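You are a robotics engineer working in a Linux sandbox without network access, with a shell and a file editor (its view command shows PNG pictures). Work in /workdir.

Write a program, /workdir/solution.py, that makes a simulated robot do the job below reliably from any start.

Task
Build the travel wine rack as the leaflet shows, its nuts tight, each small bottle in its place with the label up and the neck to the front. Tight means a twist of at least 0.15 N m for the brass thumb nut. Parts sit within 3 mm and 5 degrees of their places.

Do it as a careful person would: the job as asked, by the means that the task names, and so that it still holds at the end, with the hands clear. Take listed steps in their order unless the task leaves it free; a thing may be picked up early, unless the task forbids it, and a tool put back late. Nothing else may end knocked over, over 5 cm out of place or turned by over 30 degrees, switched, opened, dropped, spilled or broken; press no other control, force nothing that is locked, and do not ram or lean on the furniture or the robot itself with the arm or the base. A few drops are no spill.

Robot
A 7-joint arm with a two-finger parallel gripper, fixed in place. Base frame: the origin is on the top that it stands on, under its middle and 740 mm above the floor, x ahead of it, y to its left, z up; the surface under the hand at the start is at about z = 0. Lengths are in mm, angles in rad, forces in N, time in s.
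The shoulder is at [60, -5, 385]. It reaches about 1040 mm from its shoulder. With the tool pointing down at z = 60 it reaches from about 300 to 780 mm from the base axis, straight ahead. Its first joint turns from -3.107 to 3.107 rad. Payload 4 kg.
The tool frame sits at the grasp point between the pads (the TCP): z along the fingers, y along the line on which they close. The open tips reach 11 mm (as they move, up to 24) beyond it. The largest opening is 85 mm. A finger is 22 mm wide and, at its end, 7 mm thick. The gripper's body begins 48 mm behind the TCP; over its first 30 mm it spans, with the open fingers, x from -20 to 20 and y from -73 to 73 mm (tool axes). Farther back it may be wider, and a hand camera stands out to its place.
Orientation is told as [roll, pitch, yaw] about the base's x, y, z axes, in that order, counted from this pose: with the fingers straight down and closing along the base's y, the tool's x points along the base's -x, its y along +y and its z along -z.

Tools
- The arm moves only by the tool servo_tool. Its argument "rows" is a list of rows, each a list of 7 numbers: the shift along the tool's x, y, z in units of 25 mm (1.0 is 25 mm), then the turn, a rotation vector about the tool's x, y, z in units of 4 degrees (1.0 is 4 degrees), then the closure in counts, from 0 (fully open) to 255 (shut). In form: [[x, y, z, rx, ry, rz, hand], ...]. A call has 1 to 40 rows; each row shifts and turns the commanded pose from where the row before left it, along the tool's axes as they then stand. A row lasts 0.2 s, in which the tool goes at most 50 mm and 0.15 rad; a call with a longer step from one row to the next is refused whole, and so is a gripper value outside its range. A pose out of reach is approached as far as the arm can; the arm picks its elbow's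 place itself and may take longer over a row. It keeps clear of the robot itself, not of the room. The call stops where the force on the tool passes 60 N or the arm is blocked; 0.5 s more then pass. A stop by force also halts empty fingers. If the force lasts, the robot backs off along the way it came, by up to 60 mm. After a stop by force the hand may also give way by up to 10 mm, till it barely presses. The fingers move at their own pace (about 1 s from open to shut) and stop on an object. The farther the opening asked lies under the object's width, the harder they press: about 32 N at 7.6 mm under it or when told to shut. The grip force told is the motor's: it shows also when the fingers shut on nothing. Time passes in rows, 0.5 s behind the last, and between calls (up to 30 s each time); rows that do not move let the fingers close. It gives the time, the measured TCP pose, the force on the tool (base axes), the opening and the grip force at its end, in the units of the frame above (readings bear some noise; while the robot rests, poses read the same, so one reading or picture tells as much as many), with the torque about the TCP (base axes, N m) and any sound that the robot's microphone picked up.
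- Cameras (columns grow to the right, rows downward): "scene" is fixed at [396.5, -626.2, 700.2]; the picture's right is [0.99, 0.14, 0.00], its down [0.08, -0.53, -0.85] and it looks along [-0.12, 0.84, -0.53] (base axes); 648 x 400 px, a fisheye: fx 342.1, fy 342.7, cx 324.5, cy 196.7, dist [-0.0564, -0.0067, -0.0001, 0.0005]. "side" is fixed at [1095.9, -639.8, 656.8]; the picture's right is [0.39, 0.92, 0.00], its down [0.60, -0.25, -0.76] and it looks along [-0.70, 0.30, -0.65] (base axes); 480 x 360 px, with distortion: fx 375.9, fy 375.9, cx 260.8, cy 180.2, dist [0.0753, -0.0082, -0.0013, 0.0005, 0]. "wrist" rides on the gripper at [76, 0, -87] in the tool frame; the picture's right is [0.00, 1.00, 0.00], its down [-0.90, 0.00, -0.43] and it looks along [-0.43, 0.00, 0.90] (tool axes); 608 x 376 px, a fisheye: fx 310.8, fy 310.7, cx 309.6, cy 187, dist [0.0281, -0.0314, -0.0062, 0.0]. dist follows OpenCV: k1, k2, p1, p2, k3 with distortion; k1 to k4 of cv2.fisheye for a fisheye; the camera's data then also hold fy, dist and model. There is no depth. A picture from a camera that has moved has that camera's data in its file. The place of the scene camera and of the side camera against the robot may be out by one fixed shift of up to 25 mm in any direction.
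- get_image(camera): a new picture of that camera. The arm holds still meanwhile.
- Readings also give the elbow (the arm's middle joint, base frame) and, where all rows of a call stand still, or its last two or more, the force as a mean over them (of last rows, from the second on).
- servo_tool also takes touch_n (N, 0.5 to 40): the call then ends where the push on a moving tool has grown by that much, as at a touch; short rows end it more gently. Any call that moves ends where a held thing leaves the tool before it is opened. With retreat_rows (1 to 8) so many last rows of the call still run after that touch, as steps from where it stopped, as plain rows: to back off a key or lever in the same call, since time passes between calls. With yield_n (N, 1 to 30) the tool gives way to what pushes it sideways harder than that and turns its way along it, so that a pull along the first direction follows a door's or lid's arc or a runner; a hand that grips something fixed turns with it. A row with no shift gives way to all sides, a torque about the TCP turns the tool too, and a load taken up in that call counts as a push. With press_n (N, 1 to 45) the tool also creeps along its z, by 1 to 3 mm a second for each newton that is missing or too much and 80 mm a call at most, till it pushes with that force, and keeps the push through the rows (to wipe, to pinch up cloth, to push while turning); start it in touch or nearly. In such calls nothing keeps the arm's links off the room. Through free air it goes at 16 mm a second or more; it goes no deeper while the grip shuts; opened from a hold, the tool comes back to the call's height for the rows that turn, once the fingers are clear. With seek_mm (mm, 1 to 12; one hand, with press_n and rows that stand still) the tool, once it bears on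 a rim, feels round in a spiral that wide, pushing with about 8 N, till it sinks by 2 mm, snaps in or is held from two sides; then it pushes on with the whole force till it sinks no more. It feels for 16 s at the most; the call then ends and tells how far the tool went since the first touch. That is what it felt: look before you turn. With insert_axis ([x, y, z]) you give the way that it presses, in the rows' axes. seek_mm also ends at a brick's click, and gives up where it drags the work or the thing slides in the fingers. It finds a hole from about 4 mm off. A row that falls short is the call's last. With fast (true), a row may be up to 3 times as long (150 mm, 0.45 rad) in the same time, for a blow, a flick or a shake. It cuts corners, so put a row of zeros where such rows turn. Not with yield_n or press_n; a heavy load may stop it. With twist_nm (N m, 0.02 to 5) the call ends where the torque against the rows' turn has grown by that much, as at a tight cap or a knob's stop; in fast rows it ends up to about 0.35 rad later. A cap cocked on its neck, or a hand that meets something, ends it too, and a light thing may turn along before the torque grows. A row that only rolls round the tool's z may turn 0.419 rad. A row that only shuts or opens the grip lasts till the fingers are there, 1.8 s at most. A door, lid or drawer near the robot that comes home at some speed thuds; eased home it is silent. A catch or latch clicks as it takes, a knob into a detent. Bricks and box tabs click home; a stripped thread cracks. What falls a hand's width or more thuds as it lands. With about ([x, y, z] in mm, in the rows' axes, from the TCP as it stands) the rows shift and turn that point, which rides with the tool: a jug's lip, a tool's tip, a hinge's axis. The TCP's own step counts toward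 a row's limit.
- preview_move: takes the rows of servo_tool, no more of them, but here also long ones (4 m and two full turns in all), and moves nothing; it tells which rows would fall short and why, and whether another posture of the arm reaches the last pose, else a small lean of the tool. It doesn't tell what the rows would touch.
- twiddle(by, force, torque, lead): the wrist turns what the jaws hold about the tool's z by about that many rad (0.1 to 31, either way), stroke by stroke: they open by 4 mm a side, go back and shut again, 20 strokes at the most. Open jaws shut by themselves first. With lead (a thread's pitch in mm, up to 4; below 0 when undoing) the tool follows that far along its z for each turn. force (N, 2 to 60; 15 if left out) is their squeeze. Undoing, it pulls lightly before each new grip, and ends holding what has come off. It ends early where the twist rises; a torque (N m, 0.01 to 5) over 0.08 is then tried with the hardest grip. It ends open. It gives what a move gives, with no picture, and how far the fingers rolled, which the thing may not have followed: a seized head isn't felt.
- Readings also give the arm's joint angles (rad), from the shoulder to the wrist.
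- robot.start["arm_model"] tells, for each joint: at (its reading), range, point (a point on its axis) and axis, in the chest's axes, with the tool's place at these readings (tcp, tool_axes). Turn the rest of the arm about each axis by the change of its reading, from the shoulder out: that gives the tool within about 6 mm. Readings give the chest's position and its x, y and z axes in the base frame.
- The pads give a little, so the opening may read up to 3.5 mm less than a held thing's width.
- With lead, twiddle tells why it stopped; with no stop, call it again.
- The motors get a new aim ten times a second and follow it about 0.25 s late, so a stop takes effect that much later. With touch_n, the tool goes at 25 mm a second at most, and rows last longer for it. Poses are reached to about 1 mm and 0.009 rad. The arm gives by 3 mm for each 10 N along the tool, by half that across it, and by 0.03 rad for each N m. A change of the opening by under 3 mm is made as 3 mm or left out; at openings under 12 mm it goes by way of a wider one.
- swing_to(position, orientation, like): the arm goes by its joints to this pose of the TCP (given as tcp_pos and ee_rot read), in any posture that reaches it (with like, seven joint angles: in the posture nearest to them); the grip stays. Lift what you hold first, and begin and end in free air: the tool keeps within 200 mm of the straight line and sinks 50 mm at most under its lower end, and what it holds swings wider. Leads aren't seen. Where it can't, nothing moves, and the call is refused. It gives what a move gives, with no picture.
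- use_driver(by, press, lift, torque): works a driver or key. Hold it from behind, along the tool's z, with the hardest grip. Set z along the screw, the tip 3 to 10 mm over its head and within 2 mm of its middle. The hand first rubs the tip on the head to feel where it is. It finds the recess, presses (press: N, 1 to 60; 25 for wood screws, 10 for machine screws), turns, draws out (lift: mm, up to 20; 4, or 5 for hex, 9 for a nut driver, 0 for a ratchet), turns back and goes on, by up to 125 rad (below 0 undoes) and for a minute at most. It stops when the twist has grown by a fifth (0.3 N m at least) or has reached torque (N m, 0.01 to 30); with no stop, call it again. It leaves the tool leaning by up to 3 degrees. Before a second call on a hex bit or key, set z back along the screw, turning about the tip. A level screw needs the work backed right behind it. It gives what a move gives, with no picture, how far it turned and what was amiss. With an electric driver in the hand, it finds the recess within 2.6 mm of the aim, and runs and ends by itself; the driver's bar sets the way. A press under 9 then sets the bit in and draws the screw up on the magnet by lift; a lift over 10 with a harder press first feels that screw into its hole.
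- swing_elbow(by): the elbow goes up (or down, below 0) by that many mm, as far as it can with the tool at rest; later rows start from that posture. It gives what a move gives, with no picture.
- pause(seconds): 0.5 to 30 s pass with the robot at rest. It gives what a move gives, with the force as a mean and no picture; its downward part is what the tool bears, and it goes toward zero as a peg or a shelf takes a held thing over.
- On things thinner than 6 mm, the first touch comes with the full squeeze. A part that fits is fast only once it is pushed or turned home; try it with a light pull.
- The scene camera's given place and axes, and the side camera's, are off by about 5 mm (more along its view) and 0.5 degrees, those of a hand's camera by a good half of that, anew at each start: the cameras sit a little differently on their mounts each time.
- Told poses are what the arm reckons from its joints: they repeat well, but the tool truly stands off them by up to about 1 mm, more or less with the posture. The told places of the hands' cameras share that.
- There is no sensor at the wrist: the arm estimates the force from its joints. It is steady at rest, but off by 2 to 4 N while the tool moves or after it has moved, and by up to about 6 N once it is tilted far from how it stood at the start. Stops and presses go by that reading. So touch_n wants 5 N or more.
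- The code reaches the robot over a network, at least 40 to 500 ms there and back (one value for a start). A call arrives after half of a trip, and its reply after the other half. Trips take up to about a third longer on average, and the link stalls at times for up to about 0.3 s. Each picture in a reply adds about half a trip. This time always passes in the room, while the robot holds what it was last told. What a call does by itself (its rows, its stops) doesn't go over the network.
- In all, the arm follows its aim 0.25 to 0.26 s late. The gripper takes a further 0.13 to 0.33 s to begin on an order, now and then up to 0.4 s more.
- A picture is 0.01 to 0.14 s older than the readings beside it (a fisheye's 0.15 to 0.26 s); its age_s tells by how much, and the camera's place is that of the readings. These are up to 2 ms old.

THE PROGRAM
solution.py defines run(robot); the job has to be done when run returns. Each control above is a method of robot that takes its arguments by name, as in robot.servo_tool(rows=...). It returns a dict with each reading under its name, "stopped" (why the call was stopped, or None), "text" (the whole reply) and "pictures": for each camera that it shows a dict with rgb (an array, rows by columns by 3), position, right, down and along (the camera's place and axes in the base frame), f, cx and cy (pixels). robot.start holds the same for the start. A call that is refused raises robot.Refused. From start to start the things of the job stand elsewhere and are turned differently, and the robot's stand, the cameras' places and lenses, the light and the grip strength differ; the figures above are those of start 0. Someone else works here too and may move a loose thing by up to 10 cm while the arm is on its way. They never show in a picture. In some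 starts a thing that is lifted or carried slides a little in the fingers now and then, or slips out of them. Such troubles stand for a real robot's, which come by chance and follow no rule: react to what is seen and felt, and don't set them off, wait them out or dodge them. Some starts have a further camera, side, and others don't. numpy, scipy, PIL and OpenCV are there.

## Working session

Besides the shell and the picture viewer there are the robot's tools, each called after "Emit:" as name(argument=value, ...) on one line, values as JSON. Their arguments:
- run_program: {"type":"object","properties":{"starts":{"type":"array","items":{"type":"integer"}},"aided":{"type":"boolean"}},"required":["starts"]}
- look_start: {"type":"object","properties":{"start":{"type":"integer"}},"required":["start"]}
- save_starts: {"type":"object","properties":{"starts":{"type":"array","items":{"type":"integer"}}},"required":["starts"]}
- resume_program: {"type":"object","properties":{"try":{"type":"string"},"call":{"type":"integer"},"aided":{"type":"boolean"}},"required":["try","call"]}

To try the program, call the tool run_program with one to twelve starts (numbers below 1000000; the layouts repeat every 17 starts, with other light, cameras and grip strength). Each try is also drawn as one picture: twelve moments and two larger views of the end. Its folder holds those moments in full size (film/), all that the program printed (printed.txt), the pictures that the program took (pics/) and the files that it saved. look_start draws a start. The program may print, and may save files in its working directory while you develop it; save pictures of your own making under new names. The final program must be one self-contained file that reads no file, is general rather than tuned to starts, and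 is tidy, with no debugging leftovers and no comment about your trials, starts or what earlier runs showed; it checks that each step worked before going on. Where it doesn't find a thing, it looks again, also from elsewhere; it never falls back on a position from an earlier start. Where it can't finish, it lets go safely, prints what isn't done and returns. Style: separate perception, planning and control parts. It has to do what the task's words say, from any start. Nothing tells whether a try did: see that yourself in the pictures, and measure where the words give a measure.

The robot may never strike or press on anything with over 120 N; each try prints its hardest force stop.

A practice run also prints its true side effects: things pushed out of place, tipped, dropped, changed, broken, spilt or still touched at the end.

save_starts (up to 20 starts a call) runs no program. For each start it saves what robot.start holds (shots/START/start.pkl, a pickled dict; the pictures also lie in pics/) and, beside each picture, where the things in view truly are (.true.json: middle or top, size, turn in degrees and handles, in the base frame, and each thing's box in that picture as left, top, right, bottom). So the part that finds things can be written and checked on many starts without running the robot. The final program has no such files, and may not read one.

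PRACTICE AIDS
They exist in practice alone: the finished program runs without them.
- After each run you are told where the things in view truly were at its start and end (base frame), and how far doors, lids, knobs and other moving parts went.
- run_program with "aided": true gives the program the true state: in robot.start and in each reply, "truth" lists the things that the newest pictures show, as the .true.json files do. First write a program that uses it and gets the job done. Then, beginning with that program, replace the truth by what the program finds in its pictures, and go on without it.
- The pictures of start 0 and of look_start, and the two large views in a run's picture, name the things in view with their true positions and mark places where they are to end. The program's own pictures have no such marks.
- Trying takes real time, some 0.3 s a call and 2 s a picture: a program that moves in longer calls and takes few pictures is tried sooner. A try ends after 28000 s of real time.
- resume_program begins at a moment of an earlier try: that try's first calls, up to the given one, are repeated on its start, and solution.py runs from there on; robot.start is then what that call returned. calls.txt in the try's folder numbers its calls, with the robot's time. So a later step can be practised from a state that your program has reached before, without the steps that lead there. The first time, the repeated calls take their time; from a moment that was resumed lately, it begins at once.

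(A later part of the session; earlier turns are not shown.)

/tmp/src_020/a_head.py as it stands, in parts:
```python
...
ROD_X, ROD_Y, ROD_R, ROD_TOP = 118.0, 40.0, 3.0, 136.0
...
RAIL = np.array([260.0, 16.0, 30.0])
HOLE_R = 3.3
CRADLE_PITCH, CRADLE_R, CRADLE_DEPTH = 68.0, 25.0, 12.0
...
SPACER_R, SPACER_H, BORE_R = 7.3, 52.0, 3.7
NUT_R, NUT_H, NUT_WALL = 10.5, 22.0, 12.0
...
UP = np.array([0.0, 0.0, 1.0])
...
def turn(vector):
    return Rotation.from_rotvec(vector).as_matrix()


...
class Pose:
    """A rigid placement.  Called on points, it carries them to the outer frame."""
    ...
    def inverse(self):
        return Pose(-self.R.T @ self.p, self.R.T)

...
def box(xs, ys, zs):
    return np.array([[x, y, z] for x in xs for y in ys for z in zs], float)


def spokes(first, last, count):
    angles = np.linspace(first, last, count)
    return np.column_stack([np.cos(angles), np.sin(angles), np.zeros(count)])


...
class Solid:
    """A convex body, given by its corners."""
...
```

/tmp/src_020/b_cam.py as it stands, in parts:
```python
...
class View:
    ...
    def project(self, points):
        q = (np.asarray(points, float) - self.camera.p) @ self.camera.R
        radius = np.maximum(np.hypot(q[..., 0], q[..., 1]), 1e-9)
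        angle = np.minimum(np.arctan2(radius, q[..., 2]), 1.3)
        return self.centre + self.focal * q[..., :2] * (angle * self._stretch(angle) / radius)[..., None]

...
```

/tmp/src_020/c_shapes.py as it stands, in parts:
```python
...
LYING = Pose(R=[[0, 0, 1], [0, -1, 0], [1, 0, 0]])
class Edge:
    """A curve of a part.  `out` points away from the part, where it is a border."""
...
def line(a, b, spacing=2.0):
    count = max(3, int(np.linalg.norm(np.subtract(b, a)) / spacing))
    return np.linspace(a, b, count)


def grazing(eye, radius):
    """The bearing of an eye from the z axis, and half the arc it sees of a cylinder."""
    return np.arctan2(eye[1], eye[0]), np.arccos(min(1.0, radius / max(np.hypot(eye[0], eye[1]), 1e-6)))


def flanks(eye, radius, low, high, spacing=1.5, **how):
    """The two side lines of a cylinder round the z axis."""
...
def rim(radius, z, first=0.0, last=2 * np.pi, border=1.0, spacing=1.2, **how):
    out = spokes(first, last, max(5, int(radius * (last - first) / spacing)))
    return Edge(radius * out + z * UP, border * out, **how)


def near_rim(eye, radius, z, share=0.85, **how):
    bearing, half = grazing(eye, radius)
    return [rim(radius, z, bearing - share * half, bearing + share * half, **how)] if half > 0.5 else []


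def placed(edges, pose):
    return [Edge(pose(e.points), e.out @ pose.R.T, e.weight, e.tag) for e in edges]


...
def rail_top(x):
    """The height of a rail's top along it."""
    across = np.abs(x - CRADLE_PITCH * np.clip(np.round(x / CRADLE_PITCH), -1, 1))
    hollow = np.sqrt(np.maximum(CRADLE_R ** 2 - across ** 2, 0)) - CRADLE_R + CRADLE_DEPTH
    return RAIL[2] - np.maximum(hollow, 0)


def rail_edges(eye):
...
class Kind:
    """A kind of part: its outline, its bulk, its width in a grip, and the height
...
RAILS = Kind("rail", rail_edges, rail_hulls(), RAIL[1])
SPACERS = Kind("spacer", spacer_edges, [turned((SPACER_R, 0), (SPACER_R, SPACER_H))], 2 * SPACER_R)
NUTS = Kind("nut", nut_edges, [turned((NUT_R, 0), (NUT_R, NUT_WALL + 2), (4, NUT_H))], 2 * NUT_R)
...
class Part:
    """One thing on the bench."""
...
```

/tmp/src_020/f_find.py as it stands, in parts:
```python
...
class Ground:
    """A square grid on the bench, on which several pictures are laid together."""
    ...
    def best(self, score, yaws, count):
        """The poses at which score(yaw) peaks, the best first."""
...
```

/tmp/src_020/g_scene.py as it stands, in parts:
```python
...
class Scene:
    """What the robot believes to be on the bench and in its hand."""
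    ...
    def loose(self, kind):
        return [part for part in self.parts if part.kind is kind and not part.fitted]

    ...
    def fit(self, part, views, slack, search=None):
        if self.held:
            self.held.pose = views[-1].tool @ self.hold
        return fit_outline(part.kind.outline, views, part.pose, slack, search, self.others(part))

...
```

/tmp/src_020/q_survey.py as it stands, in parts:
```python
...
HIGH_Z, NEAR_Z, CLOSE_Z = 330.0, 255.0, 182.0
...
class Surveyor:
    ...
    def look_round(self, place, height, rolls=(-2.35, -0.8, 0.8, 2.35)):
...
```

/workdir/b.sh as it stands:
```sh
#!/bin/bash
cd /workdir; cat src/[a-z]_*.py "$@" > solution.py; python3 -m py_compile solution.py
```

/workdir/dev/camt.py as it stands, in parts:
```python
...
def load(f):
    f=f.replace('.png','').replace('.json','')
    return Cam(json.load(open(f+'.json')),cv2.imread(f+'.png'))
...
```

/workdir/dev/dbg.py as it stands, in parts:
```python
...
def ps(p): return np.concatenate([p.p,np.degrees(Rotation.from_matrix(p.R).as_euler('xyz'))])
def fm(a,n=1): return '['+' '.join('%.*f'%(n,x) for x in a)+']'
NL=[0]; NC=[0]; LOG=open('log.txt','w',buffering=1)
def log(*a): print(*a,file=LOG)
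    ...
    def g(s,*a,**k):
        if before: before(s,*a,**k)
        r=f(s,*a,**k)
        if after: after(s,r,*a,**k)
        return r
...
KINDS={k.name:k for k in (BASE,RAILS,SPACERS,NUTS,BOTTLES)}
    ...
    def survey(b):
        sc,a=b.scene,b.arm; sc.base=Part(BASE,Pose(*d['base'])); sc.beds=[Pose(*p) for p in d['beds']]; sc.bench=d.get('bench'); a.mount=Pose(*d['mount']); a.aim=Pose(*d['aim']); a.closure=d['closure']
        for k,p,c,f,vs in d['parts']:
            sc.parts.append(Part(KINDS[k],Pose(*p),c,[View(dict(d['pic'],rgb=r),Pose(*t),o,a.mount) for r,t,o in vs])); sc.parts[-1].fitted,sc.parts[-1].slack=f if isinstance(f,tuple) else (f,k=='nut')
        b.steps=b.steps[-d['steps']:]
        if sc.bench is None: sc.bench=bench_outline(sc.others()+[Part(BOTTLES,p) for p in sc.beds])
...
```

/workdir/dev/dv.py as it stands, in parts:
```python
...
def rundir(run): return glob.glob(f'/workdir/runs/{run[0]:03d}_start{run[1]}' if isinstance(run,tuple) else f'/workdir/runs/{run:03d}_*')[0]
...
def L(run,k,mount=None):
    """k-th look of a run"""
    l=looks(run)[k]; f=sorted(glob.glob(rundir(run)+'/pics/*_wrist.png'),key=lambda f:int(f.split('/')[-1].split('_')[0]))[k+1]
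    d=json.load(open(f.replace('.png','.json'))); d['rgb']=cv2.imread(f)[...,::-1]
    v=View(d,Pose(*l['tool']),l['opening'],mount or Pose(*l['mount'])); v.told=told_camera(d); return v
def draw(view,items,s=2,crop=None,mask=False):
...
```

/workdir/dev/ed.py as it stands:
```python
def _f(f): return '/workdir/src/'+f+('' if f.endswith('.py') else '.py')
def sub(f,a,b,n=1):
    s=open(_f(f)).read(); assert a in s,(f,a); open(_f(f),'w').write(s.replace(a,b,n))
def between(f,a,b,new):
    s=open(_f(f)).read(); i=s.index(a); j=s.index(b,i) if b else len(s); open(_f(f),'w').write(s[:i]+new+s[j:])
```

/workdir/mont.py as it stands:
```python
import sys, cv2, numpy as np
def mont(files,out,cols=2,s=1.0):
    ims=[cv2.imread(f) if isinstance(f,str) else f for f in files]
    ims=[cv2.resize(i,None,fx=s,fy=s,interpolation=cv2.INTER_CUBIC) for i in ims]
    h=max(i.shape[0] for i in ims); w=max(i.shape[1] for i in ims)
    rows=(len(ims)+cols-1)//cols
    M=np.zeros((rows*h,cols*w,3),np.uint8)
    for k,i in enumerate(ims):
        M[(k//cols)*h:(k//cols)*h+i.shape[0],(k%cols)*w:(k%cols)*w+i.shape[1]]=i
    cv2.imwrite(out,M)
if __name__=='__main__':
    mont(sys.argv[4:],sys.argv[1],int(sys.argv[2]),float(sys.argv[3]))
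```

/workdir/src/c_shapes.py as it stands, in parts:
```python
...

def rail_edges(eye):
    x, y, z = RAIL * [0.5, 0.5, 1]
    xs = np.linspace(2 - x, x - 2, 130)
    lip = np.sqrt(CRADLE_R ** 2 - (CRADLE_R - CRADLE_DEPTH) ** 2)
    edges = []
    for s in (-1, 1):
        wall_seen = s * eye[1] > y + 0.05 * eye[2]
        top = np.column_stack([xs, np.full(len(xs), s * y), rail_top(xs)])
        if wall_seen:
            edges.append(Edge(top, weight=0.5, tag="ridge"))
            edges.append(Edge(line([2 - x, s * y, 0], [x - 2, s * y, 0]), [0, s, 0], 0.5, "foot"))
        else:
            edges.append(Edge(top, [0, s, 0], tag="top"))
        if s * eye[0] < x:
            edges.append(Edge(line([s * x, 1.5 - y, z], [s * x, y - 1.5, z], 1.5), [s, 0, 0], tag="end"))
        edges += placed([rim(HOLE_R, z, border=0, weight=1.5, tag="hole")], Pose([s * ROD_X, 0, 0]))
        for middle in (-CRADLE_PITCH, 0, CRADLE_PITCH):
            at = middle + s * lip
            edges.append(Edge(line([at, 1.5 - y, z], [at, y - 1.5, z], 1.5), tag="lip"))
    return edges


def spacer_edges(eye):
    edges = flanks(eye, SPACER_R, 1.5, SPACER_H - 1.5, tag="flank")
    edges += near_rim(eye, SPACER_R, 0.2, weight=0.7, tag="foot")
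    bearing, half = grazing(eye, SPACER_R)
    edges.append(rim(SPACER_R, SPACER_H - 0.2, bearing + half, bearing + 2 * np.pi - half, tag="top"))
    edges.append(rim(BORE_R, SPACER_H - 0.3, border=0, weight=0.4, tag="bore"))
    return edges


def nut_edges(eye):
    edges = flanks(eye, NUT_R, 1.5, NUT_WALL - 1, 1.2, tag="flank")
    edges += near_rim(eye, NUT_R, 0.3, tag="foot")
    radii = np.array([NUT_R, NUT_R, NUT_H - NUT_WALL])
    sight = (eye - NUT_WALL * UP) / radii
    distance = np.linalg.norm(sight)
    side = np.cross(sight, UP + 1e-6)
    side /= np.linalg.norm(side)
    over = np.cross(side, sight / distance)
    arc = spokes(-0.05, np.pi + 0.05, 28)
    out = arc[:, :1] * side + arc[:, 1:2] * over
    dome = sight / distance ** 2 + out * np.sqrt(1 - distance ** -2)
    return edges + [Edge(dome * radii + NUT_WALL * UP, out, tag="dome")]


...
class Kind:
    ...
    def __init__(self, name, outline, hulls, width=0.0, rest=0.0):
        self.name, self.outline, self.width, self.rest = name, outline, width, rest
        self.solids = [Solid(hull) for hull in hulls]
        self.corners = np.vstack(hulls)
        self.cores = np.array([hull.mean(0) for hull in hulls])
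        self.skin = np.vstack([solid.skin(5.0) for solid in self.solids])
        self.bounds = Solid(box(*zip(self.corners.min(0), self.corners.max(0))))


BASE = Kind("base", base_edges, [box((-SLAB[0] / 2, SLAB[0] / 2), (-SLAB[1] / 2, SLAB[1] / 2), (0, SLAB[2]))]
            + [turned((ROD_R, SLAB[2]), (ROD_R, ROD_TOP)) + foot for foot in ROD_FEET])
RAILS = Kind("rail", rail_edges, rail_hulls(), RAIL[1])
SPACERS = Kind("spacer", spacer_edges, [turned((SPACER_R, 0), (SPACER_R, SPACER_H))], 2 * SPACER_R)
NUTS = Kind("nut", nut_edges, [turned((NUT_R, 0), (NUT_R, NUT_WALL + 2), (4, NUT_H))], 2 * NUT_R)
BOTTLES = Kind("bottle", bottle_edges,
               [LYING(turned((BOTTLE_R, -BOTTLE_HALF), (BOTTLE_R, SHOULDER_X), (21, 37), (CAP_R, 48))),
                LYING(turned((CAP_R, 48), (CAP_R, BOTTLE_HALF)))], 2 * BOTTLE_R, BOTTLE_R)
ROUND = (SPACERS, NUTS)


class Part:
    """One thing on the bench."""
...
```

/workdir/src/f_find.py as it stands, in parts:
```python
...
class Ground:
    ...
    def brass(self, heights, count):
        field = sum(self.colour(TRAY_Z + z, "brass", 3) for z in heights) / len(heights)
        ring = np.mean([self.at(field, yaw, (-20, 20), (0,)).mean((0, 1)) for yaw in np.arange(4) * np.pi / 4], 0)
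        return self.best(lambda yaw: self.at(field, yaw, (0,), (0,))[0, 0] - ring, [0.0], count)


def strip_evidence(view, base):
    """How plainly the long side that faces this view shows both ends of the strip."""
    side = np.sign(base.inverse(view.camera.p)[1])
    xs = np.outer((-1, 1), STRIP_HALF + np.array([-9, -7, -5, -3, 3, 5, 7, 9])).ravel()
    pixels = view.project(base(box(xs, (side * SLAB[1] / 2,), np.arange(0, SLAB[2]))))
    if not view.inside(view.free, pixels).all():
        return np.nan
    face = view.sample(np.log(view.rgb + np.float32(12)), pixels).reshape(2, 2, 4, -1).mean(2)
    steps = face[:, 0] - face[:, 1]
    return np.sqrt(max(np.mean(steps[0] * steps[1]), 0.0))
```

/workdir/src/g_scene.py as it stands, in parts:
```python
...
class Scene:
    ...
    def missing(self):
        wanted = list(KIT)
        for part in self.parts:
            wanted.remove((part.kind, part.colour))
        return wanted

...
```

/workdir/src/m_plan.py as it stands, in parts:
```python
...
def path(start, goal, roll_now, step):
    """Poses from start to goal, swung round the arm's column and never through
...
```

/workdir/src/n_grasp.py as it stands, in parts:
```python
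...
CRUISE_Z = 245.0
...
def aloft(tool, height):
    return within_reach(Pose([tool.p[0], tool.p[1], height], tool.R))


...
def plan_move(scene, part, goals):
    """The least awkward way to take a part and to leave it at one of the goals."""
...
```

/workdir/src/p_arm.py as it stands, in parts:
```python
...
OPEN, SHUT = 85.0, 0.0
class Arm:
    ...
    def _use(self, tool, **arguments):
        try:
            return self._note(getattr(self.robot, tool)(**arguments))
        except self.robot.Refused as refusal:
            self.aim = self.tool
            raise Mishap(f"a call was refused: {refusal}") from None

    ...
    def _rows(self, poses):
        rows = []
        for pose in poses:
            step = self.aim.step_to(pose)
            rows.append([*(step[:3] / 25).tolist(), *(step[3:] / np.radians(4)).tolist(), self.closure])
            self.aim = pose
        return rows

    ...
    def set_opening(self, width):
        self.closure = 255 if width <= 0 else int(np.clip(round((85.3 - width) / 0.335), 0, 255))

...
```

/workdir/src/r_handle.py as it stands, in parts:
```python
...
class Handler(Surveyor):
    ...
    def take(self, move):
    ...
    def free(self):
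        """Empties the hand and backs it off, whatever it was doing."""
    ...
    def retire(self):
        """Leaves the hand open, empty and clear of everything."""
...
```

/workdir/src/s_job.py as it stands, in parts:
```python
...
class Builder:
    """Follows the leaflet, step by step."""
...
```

```bash
cd /workdir; cat > dev/e19.py <<'E'


def run(robot):
    b=Builder(robot); b.survey(); a,sc,h=b.arm,b.scene,b.hands
    rng=np.random.default_rng(int(abs(robot.start['tcp_pos'][0])*10))
    out=[]
    order=sc.loose(NUTS)+sc.loose(SPACERS)+sc.loose(RAILS)
    for part in order:
        try:
            m=plan_move(sc,part,[part.pose])
            if m is None: continue
            h.take(m)
            top=aloft(a.aim,CRUISE_Z); poses=path(a.aim,top,a.joints[6],45.)
            k=int(rng.integers(0,len(poses)+1))
            rows=a._rows(poses[:k]); a.set_opening(m.grasp.opening); rows+=a._rows(poses[k:]+[top]*3)
            r=a._use('servo_tool',rows=rows); a.aim=a.tool; sc.held=None; sc.parts.remove(part); a.set_opening(OPEN)
            n=NL[0]; h.look_round(m.start.p,NEAR_Z)
            t=[x for x in a.robot.get_image(camera='wrist').get('truth',[]) if part.kind.name in x['name'] and np.linalg.norm(np.array(x['centre'])-m.start.p)<200]; NL[0]+=0
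            with open('looks.txt','a') as f: f.write(open('looks.txt').readlines()[-1])
            NL[0]+=1
            log('DROP',part.kind.name,k,'L%d'%n,fm(m.start.p),json.dumps([[x['centre'],x.get('size'),x.get('yaw')] for x in t]))
        except Trouble as e:
            log('skip',e); h.free()
    h.retire()
E
./b.sh dev/dbg.py dev/e19.py; python3 -c "
import json;print(json.load(open('shots/0/pics/000_wrist.true.json'))['things'][1])"
```

```text
{'name': 'small green-labelled bottle', 'centre': [-63.0, -290.0, 30.0], 'size': [49.0, 49.0, 190.0], 'yaw': -179.0, 'tilt': 90, 'foot_top_z': [5.0, 54.0]}
```

Emit:
run_program(starts=[1,20,44], aided=true)

```text
start 1: the program ran to its end; ended at 793 s after 398 calls; force stops 0; side effects: tr spacer was dropped, not set down; tr rail was dropped, not set down; tr rail was dropped, not set down; tr knob was dropped, not set down; tr knob was dropped, not set down; tr rail was dropped, not set down; picture: runs/022_start1/film.png
truly, at the start (base frame, mm): marble rack base middle [413.0, -226.0, 68.0], turned 74.0 degrees; small green-labelled bottle middle [-15.0, -271.0, 30.0], turned 177.0 degrees; small red-labelled bottle middle [60.0, -271.0, 30.0], turned -3.0 degrees; small blue-labelled bottle middle [133.0, -280.0, 30.0], turned 177.0 degrees; walnut rail middle [79.0, -412.0, 20.0], turned -3.0 degrees; brass spacer middle [203.0, -212.0, 31.0], turned -3.0 degrees; walnut rail middle [76.0, -466.0, 20.0], turned -3.0 degrees; brass spacer middle [200.0, -262.0, 31.0], turned -3.0 degrees; small white-labelled bottle middle [833.0, -270.0, 30.0], turned 0.0 degrees; small purple-labelled bottle middle [759.0, -274.0, 30.0], turned 180.0 degrees; small yellow-labelled bottle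 middle [685.0, -270.0, 30.0], turned 0.0 degrees; walnut rail middle [731.0, -409.0, 20.0], turned 0.0 degrees; brass spacer middle [619.0, -202.0, 31.0], turned 0.0 degrees; walnut rail middle [731.0, -463.0, 20.0], turned 0.0 degrees; brass spacer middle [619.0, -252.0, 31.0], turned 0.0 degrees; brass thumb nut middle [197.0, -312.0, 16.0], turned -3.0 degrees
truly, at the end (base frame, mm): marble rack base middle [413.0, -226.0, 68.0], turned 74.0 degrees; small green-labelled bottle middle [-15.0, -271.0, 30.0], turned 177.0 degrees; small red-labelled bottle middle [60.0, -271.0, 30.0], turned -3.0 degrees; small blue-labelled bottle middle [133.0, -280.0, 30.0], turned 177.0 degrees; walnut rail middle [78.0, -410.0, 20.0], turned -4.0 degrees; brass spacer middle [245.0, -208.0, 16.0], turned -147.0 degrees; walnut rail middle [75.0, -466.0, 20.0], turned -3.0 degrees; brass spacer middle [201.0, -262.0, 31.0], turned 34.0 degrees; small white-labelled bottle middle [833.0, -270.0, 30.0], turned 0.0 degrees; small purple-labelled bottle middle [759.0, -274.0, 30.0], turned 180.0 degrees; small yellow-labelled bottle middle [685.0, -270.0, 30.0], turned 0.0 degrees; walnut rail middle [723.0, -404.0, 20.0], turned 0.0 degrees; brass spacer middle [576.0, -190.0, 16.0], turned 90.0 degrees; walnut rail middle [729.0, -461.0, 20.0], turned 0.0 degrees; brass spacer middle [579.0, -248.0, 17.0], turned 88.0 degrees; brass thumb nut middle [195.0, -310.0, 16.0], turned 5.0 degrees

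start 20: the program ran to its end; ended at 724 s after 419 calls; force stops 0; side effects: tr knob was dropped, not set down; tr rail was dropped, not set down; tr knob was dropped, not set down; tr rail was dropped, not set down; tr rail was dropped, not set down; tr rail was dropped, not set down; picture: runs/022_start20/film.png
truly, at the start (base frame, mm): marble rack base middle [462.0, -195.0, 68.0], turned 4.0 degrees; small green-labelled bottle middle [35.0, -290.0, 30.0], turned -175.0 degrees; small red-labelled bottle middle [108.0, -279.0, 30.0], turned 5.0 degrees; small blue-labelled bottle middle [182.0, -276.0, 30.0], turned -175.0 degrees; walnut rail middle [149.0, -415.0, 20.0], turned 5.0 degrees; brass spacer middle [241.0, -198.0, 31.0], turned 5.0 degrees; walnut rail middle [154.0, -468.0, 20.0], turned 5.0 degrees; brass spacer middle [246.0, -248.0, 31.0], turned 5.0 degrees; small white-labelled bottle middle [886.0, -265.0, 30.0], turned 0.0 degrees; small purple-labelled bottle middle [811.0, -269.0, 30.0], turned 180.0 degrees; small yellow-labelled bottle middle [738.0, -264.0, 30.0], turned 0.0 degrees; walnut rail middle [783.0, -404.0, 20.0], turned 0.0 degrees; brass spacer middle [672.0, -196.0, 31.0], turned 0.0 degrees; walnut rail middle [782.0, -458.0, 20.0], turned 0.0 degrees; brass spacer middle [672.0, -246.0, 31.0], turned 0.0 degrees; brass thumb nut middle [251.0, -297.0, 16.0], turned 5.0 degrees
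truly, at the end (base frame, mm): marble rack base middle [462.0, -195.0, 68.0], turned 4.0 degrees; small green-labelled bottle middle [35.0, -290.0, 30.0], turned -175.0 degrees; small red-labelled bottle middle [108.0, -279.0, 30.0], turned 5.0 degrees; small blue-labelled bottle middle [184.0, -276.0, 30.0], turned -174.0 degrees; walnut rail middle [153.0, -410.0, 20.0], turned 5.0 degrees; brass spacer middle [217.0, -181.0, 17.0], turned 47.0 degrees; walnut rail middle [151.0, -466.0, 20.0], turned 5.0 degrees; brass spacer middle [246.0, -248.0, 31.0], turned 9.0 degrees; small white-labelled bottle middle [885.0, -265.0, 30.0], turned 0.0 degrees; small purple-labelled bottle middle [811.0, -268.0, 30.0], turned 180.0 degrees; small yellow-labelled bottle middle [737.0, -264.0, 30.0], turned 0.0 degrees; walnut rail middle [779.0, -379.0, 13.0], turned -1.0 degrees; brass spacer middle [672.0, -196.0, 31.0], turned 13.0 degrees; walnut rail middle [778.0, -457.0, 20.0], turned -1.0 degrees; brass spacer middle [671.0, -246.0, 31.0], turned -16.0 degrees; brass thumb nut middle [252.0, -283.0, 16.0], turned -6.0 degrees

start 44: the program ran to its end; ended at 815 s after 416 calls; force stops 0; side effects: tr rail was dropped, not set down; tr spacer was dropped, not set down; tr knob was dropped, not set down; tr spacer was dropped, not set down; tr knob was dropped, not set down; tr rail was dropped, not set down; picture: runs/022_start44/film.png
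truly, at the start (base frame, mm): marble rack base middle [322.0, -213.0, 68.0], turned -46.0 degrees; small green-labelled bottle middle [-113.0, -281.0, 30.0], turned -175.0 degrees; small red-labelled bottle middle [-39.0, -271.0, 30.0], turned 5.0 degrees; small blue-labelled bottle middle [35.0, -269.0, 30.0], turned -175.0 degrees; walnut rail middle [0.0, -407.0, 20.0], turned 5.0 degrees; brass spacer middle [95.0, -192.0, 31.0], turned 5.0 degrees; walnut rail middle [4.0, -461.0, 20.0], turned 5.0 degrees; brass spacer middle [99.0, -242.0, 31.0], turned 5.0 degrees; small white-labelled bottle middle [733.0, -270.0, 30.0], turned 0.0 degrees; small purple-labelled bottle middle [659.0, -274.0, 30.0], turned 180.0 degrees; small yellow-labelled bottle middle [585.0, -270.0, 30.0], turned 0.0 degrees; walnut rail middle [631.0, -409.0, 20.0], turned 0.0 degrees; brass spacer middle [519.0, -202.0, 31.0], turned 0.0 degrees; walnut rail middle [631.0, -463.0, 20.0], turned 0.0 degrees; brass spacer middle [519.0, -252.0, 31.0], turned 0.0 degrees; brass thumb nut middle [103.0, -291.0, 16.0], turned 5.0 degrees
truly, at the end (base frame, mm): marble rack base middle [322.0, -213.0, 68.0], turned -46.0 degrees; small green-labelled bottle middle [-113.0, -281.0, 30.0], turned -175.0 degrees; small red-labelled bottle middle [-39.0, -271.0, 30.0], turned 5.0 degrees; small blue-labelled bottle middle [35.0, -269.0, 30.0], turned -175.0 degrees; walnut rail middle [2.0, -431.0, 13.0], turned 6.0 degrees; brass spacer middle [106.0, -222.0, 12.0], turned 31.0 degrees; walnut rail middle [4.0, -461.0, 20.0], turned 4.0 degrees; brass spacer middle [182.0, -261.0, 7.0], turned 159.0 degrees; small white-labelled bottle middle [733.0, -270.0, 30.0], turned 0.0 degrees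; small purple-labelled bottle middle [659.0, -274.0, 30.0], turned 180.0 degrees; small yellow-labelled bottle middle [586.0, -270.0, 30.0], turned 0.0 degrees; walnut rail middle [631.0, -408.0, 20.0], turned -1.0 degrees; brass spacer middle [519.0, -202.0, 31.0], turned 8.0 degrees; walnut rail middle [623.0, -433.0, 13.0], turned 0.0 degrees; brass spacer middle [535.0, -279.0, 12.0], turned 33.0 degrees; brass thumb nut middle [97.0, -316.0, 16.0], turned 29.0 degrees
```

```bash
cd /workdir; export OMP_NUM_THREADS=1; cat > dev/drops.py <<'E'
exec(open('/workdir/dev/dv.py').read())
def drops(runs=((22,1),(22,20),(22,44))):
    out=[]
    for run in runs:
        for l in open(rundir(run)+'/log.txt'):
            m=re.match(r'DROP (\w+) (\d+) L(\d+) \[(.*?)\] (.*)',l)
            if m: out.append((run,m.group(1),int(m.group(2)),int(m.group(3)),np.array([float(x) for x in m.group(4).split()]),json.loads(m.group(5))))
    return out
def crop(v,p,s=2.0,w=200):
    u=v.project(np.array(p,float)); im=cv2.resize(v.rgb[...,::-1],None,fx=s,fy=s,interpolation=cv2.INTER_CUBIC)
    return cv2.getRectSubPix(im,(w,w),(float(u[0]*s),float(u[1]*s)))
E
cat > /tmp/a.py <<'E'
exec(open('/workdir/dev/drops.py').read())
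ims=[]
for i,(run,kind,k,n,p,t) in enumerate(drops()):
    im=crop(L(run,n+1),p+[0,0,10],1.3 if kind!='rail' else .75,230); cv2.putText(im,'%d %s k%d'%(i,kind,k),(3,14),0,.5,(0,0,255),1); ims.append(im)
mont(ims,'v/m.png',6,1.0)
E
python3 /tmp/a.py; grep -c skip runs/022*/log.txt
```

```text
runs/022_start1/log.txt:1
runs/022_start20/log.txt:0
runs/022_start44/log.txt:1
```

View /workdir/v/m.png

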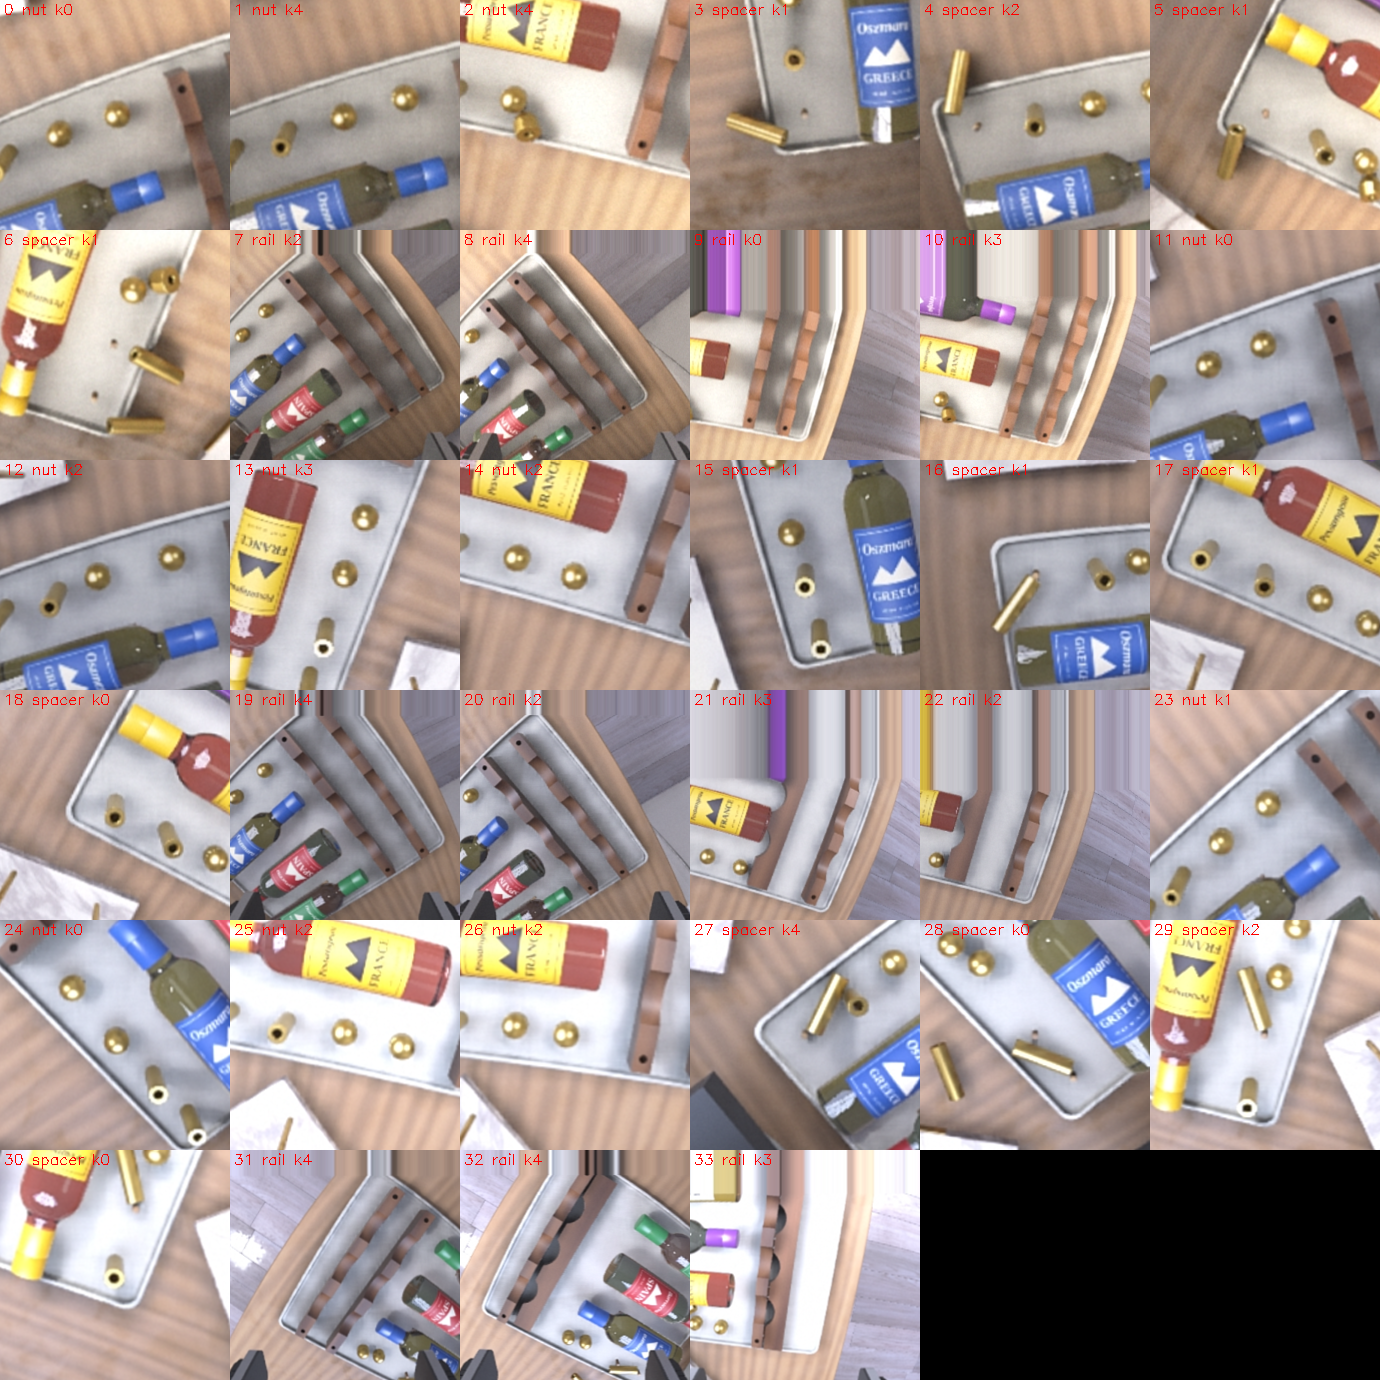

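```bash
cd /workdir; export OMP_NUM_THREADS=1; cat > /tmp/e.py <<'E'
exec(open('/workdir/dev/ed.py').read())
between('c_shapes','def spacer_edges(','    radii = np.array([NUT_R','''def tube_end(eye, radius, bore, z, facing):
    """An end of a tube round the z axis, which faces up (1) or down (-1)."""
    bearing, half = grazing(eye, radius)
    if facing * (eye[2] - z) < 0.2 * np.hypot(eye[0], eye[1]):
        return [Edge(edge.points, facing * UP, 0.8, "foot") for edge in near_rim(eye, radius, z)]
    return [rim(radius, z, bearing + half, bearing + 2 * np.pi - half, tag="top"),
            rim(bore, z, border=0, weight=0.4, tag="bore")]


def spacer_edges(eye):
    return (flanks(eye, SPACER_R, 1.5, SPACER_H - 1.5, tag="flank")
            + tube_end(eye, SPACER_R, BORE_R, 0.2, -1) + tube_end(eye, SPACER_R, BORE_R, SPACER_H - 0.2, 1))


def nut_edges(eye):
    edges = flanks(eye, NUT_R, 1.5, NUT_WALL - 1, 1.2, tag="flank") + tube_end(eye, NUT_R, HOLE_R, 0.3, -1)
''')
between('c_shapes','def rail_edges(','def tube_end(','''def rail_edges(eye):
    x, y, z = RAIL * [0.5, 0.5, 1]
    xs = np.linspace(2 - x, x - 2, 130)
    lip = np.sqrt(CRADLE_R ** 2 - (CRADLE_R - CRADLE_DEPTH) ** 2)
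    top_seen = eye[2] - z > 0.25 * abs(eye[1])
    edges = []
    for s in (-1, 1):
        top = np.column_stack([xs, np.full(len(xs), s * y), rail_top(xs)])
        if s * eye[1] > y + 0.05 * eye[2]:
            edges.append(Edge(top, weight=0.5, tag="ridge") if top_seen else Edge(top, UP, tag="ridge"))
            edges.append(Edge(line([2 - x, s * y, 0], [x - 2, s * y, 0]), -UP, 0.5, "foot"))
            if not top_seen:
                edges += [Edge(line([end, s * y, 2], [end, s * y, z - 2], 1), [end, 0, 0], tag="end") for end in (-x, x)]
        elif top_seen:
            edges.append(Edge(top, [0, s, 0], tag="top"))
        if top_seen:
            if s * eye[0] < x:
                edges.append(Edge(line([s * x, 1.5 - y, z], [s * x, y - 1.5, z], 1.5), [s, 0, 0], tag="end"))
            edges += placed([rim(HOLE_R, z, border=0, weight=1.5, tag="hole")], Pose([s * ROD_X, 0, 0]))
            for middle in (-CRADLE_PITCH, 0, CRADLE_PITCH):
                at = middle + s * lip
                edges.append(Edge(line([at, 1.5 - y, z], [at, y - 1.5, z], 1.5), tag="lip"))
    return edges


''')
sub('c_shapes','''        self.name, self.outline, self.width, self.rest = name, outline, width, rest
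''','''        self.name, self.outline, self.width, self.rest = name, outline, width, rest
        self.upright, self.inside = self, Pose()
''')
sub('c_shapes','''        self.bounds = Solid(box(*zip(self.corners.min(0), self.corners.max(0))))
''','''        self.bounds = Solid(box(*zip(self.corners.min(0), self.corners.max(0))))

    def toppled(self, turning, rest):
        """The same thing on its side, with the origin in its middle and x along it."""
        inside = Pose(R=turning) @ Pose(-self.bounds.corners.mean(0))
        kind = Kind("fallen " + self.name, lambda eye: placed(self.outline(inside.inverse(eye)), inside),
                    [inside(solid.corners) for solid in self.solids], self.width, rest)
        kind.upright, kind.inside = self, inside
        return kind
''')
sub('c_shapes','ROUND = (SPACERS, NUTS)\n','''ROUND = (SPACERS, NUTS)
FALLEN = {RAILS: RAILS.toppled(turn([-np.pi / 2, 0, 0]), RAIL[1] / 2),
          SPACERS: SPACERS.toppled(LYING.R, SPACER_R), NUTS: NUTS.toppled(LYING.R, NUT_R)}
''')
sub('g_scene','wanted.remove((part.kind, part.colour))','wanted.remove((part.kind.upright, part.colour))')
sub('f_find','''def strip_evidence(''','''def tilted(degrees, z, about=1):
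    return Pose(z * UP, turn(-np.radians(degrees) * np.eye(3)[about]))


# For each kind: its colour, points in it and points round it when it has fallen, and the ways in which it may lie.
FALLS = {SPACERS: ("brass", box(np.linspace(-21, 21, 5), (-3, 3), (0,)),
                   np.vstack([box((-18, 0, 18), (-14, 14), (0,)), box((-34, 34), (-3, 3), (0,))]),
                   [tilted(0, 10), tilted(15, 17), tilted(35, 26), tilted(60, 34)]),
         NUTS: ("brass", box((-5, 5), (-5, 5), (0,)), 18 * spokes(0, 2 * np.pi, 9)[1:], [tilted(0, 14)]),
         RAILS: ("walnut", np.vstack([box((-120, -102, -34, 34, 102, 120), (-9, 9), (6,)), box((-68, 0, 68), (-9,), (6,))]),
                 np.vstack([box((-110, -34, 34, 110), (-26,), (0,)), box((-68, 0, 68), (9, 13), (6,)), box((-140, 140), (0,), (0,))]),
                 [tilted(0, 13, 0), tilted(-25, 22, 0), tilted(-50, 24, 0)])}


def strip_evidence(''')
sub('f_find','''        return self.best(lambda yaw: self.at(field, yaw, (0,), (0,))[0, 0] - ring, [0.0], count)
''','''        return self.best(lambda yaw: self.at(field, yaw, (0,), (0,))[0, 0] - ring, [0.0], count)

    def fallen(self, kind, count):
        colour, within, around, stances = FALLS[kind]
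        level = lru_cache(None)(lambda z: self.colour(z, colour, 2))
        yaws = [0.0] if kind is NUTS else np.arange(0, 2 * np.pi, 4 / np.abs(within).max())

        def mean(points, yaw):
            return sum(self.at(level(6 * round(z / 6)), yaw, (x,), (y,))[0, 0] for x, y, z in points) / len(points)
        found = [(score, pose @ stance) for stance in stances
                 for score, pose in self.best(lambda yaw: mean(stance(within), yaw) - mean(stance(around), yaw), yaws, count)]
        return sorted(found, key=lambda guess: -guess[0])
''')
E
python3 /tmp/e.py; cat > dev/f1.py <<'E'
exec(open('/workdir/dev/drops.py').read())
D=drops(); S=[(D[i][0],D[i][3],D[i][4],KINDS[D[i][1]]) for i in (3,5,6,16,27,28,29)]+[((20,146),68,np.array([98,-242,5.]),SPACERS)]
S+=[(D[i][0],D[i][3],D[i][4],RAILS) for i in (21,32,33)]
if __name__=='__main__':
  ims=[]
  for run,n,c,kind in S:
    views=[L(run,n+i) for i in range(4)]; t=time.time(); g=Ground(views,c,130,2.0); G=g.fallen(kind,6); t1=time.time()-t; sc=Scene(); F=[]
    for s,p in G[:8]:
        f=sc.fit(Part(FALLEN[kind],p),views,[6,6,6,.3*(kind is RAILS),.3 if kind is not RAILS else .02,.2],[5,4,5,0,.2,.12] if kind is not RAILS else [8,5,4,.15,0,.03]); F.append((f.quality,s,ps(p),f))
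    print(run,n,'%.1fs %.1fs'%(t1,time.time()-t))
    for q,s,p,f in sorted(F,key=lambda x:-x[0])[:3]: print('   q%.2f s%.2f'%(q,s),p.round(0),ps(f.pose).round(0),' '.join('%s%.1f'%x for x in sorted(f.shares.items())))
    f=max(F,key=lambda x:x[0])[3]
    ims+=[draw(v,[(FALLEN[kind].outline,f.pose)],2.6 if kind is not RAILS else 1,230) for v in views[1:3]]
  mont(ims,'v/m.png',6)
E
python3 dev/f1.py
```

```text
(22, 1) 58 0.5s 1.3s
   q0.80 s0.93 [ 245. -210.   17.    0.  -15.  153.] [ 244. -209.   18.   -0.  -19.  154.] bore0.5 flank0.9 foot0.5 top0.8
   q0.79 s0.91 [ 245. -210.   10.    0.    0.  153.] [ 244. -209.   18.   -0.  -19.  154.] bore0.5 flank0.8 foot0.5 top0.8
   q0.77 s0.82 [ 247. -212.   26.    0.  -35.  153.] [ 244. -209.   18.   -1.  -18.  155.] bore0.5 flank0.8 foot0.7 top0.9
(22, 1) 76 0.6s 1.2s
   q0.83 s0.76 [ 578. -190.   26.    0.  -35. -174.] [ 577. -191.   18.   -3.   13. -171.] bore0.8 flank0.9 foot0.6 top1.0
   q0.82 s0.88 [ 574. -190.   17.   -0.  -15.   11.] [ 576. -191.   18.    0.  -14.    9.] bore0.6 flank0.9 foot0.7 top0.8
   q0.80 s0.89 [ 574. -190.   10.    0.    0.   11.] [ 576. -190.   15.    1.  -17.    8.] bore0.4 flank0.8 foot0.8 top0.9
(22, 1) 85 0.5s 1.2s
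   q0.87 s0.78 [ 580. -190.   26.    0.  -35. -164.] [ 577. -191.   19.    1.   16. -170.] bore0.4 flank0.9 foot0.7 top0.8
   q0.85 s0.89 [ 576. -188.   10.    0.    0.   11.] [ 577. -191.   19.    0.  -17.    9.] bore0.6 flank0.9 foot0.7 top0.8
   q0.84 s0.82 [ 578. -248.   17.    0.  -15.  -11.] [ 579. -249.   20.    1.  -21.  -14.] bore0.6 flank0.9 foot0.7 top0.6
(22, 20) 74 0.5s 1.1s
   q0.89 s0.79 [ 217. -181.   10.    0.    0.  -44.] [ 217. -182.   18.    1.    9.  -38.] flank1.0 foot0.6
   q0.88 s0.78 [ 219. -181.   17.    0.  -15.  142.] [ 217. -182.   18.    0.   -9.  142.] flank1.0 foot0.5
   q0.88 s0.70 [ 221. -183.   26.    0.  -35.  142.] [ 217. -182.   18.   -0.  -10.  142.] flank1.0 foot0.5
(22, 44) 65 0.6s 1.2s
   q0.75 s0.76 [ 105. -222.   17.   -0.  -15.  -54.] [ 105. -222.   15.    1.    2.  -59.] bore0.8 flank0.7 foot0.9 top0.9
   q0.75 s0.80 [ 107. -224.   10.    0.    0.  -54.] [ 105. -222.   15.   -0.    1.  -59.] bore0.8 flank0.7 foot0.9 top0.9
   q0.67 s0.69 [ 103. -222.   26.    0.  -35.  -76.] [ 105. -221.   18.   -9.  -17.  -61.] bore0.6 flank0.7 foot0.7 top0.8
(22, 44) 74 0.5s 1.1s
   q0.90 s0.77 [ 105. -224.   17.    0.  -15.  120.] [ 104. -222.   15.   -0.    1.  121.] bore0.7 flank1.0 foot0.6 top0.7
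   q0.88 s0.68 [ 107. -226.   26.    0.  -35.  120.] [ 105. -223.   15.   -0.   -3.  122.] flank1.0 foot0.5
   q0.88 s0.80 [ 105. -224.   10.    0.    0.  -54.] [ 104. -222.   15.    0.   -1.  -59.] bore0.6 flank1.0 foot0.6 top0.6
(22, 44) 83 0.5s 1.1s
   q0.95 s0.82 [ 535. -278.   17.   -0.  -15.  -54.] [ 535. -279.   14.    1.    0.  -57.] bore0.7 flank1.0 foot0.9 top1.0
   q0.95 s0.86 [ 535. -280.   10.    0.    0.  -54.] [ 535. -279.   14.    0.    0.  -57.] bore0.8 flank1.0 foot0.9 top1.0
   q0.95 s0.69 [ 533. -276.   26.    0.  -35.  -54.] [ 535. -279.   14.    2.    0.  -57.] bore0.7 flank1.0 foot0.9 top1.0
(20, 146) 68 0.5s 1.1s
   q0.98 s0.71 [  96. -230.   26.    0.  -35.   98.] [  97. -228.   37.    0.  -57.   98.] bore0.9 flank1.0 foot1.0 top1.0
   q0.98 s0.74 [  98. -234.   34.   -0.  -60.  109.] [  97. -228.   37.   10.  -57.   98.] bore0.9 flank1.0 foot1.0 top1.0
   q0.64 s0.53 [  96. -196.   34.   -0.  -60.  109.] [  99. -198.   34.  -11.  -70.  121.] bore0.7 flank0.5 foot0.2 top1.0
(22, 20) 119 0.6s 1.8s
   q0.81 s0.32 [ 778. -378.   13.    0.    0.   -1.] [ 779. -380.   14.   -2.    0.   -1.] end0.9 foot0.8 hole0.4 lip0.4 ridge0.9 top0.8
   q0.52 s0.28 [ 780. -462.   13.    0.    0.  180.] [ 782. -467.    5.   22.   -0.  180.] end0.4 foot1.0 ridge0.3
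   q0.51 s0.28 [ 804. -274.   22.   25.    0.  -87.] [ 806. -265.   18.   16.    1.  -89.] end0.9 foot0.6 ridge0.4
(22, 44) 110 0.6s 2.0s
   q0.94 s0.25 [   4. -431.   13.    0.    0. -175.] [   3. -432.   14.   -0.    0. -174.] end1.0 foot0.8 ridge1.0
   q0.32 s0.24 [-100. -345.   22.   25.    0.   84.] [-101. -348.   27.   31.    1.   82.] end0.5 foot0.1 hole0.5 lip0.4 ridge0.4 top0.3
   q0.31 s0.26 [-116. -413.   22.   25.    0.  -87.] [-127. -415.   19.   47.   -1.  -85.] end0.2 foot0.8 hole0.1 lip0.2 ridge0.3 top0.1
(22, 44) 119 0.6s 1.9s
   q0.93 s0.20 [ 623. -433.   13.    0.    0.   -1.] [ 622. -432.   14.    1.   -0.   -0.] end0.9 foot1.0 ridge0.9
   q0.34 s0.23 [ 671. -341.   13.    0.    0.   55.] [ 672. -351.   20.   -1.   -1.   58.] end0.5 foot0.2 ridge0.4
   q0.30 s0.23 [ 665. -339.   22.   25.    0.   55.] [ 668. -351.   20.   24.   -2.   59.] end0.2 foot0.2 hole0.3 lip0.4 ridge0.4 top0.3
```

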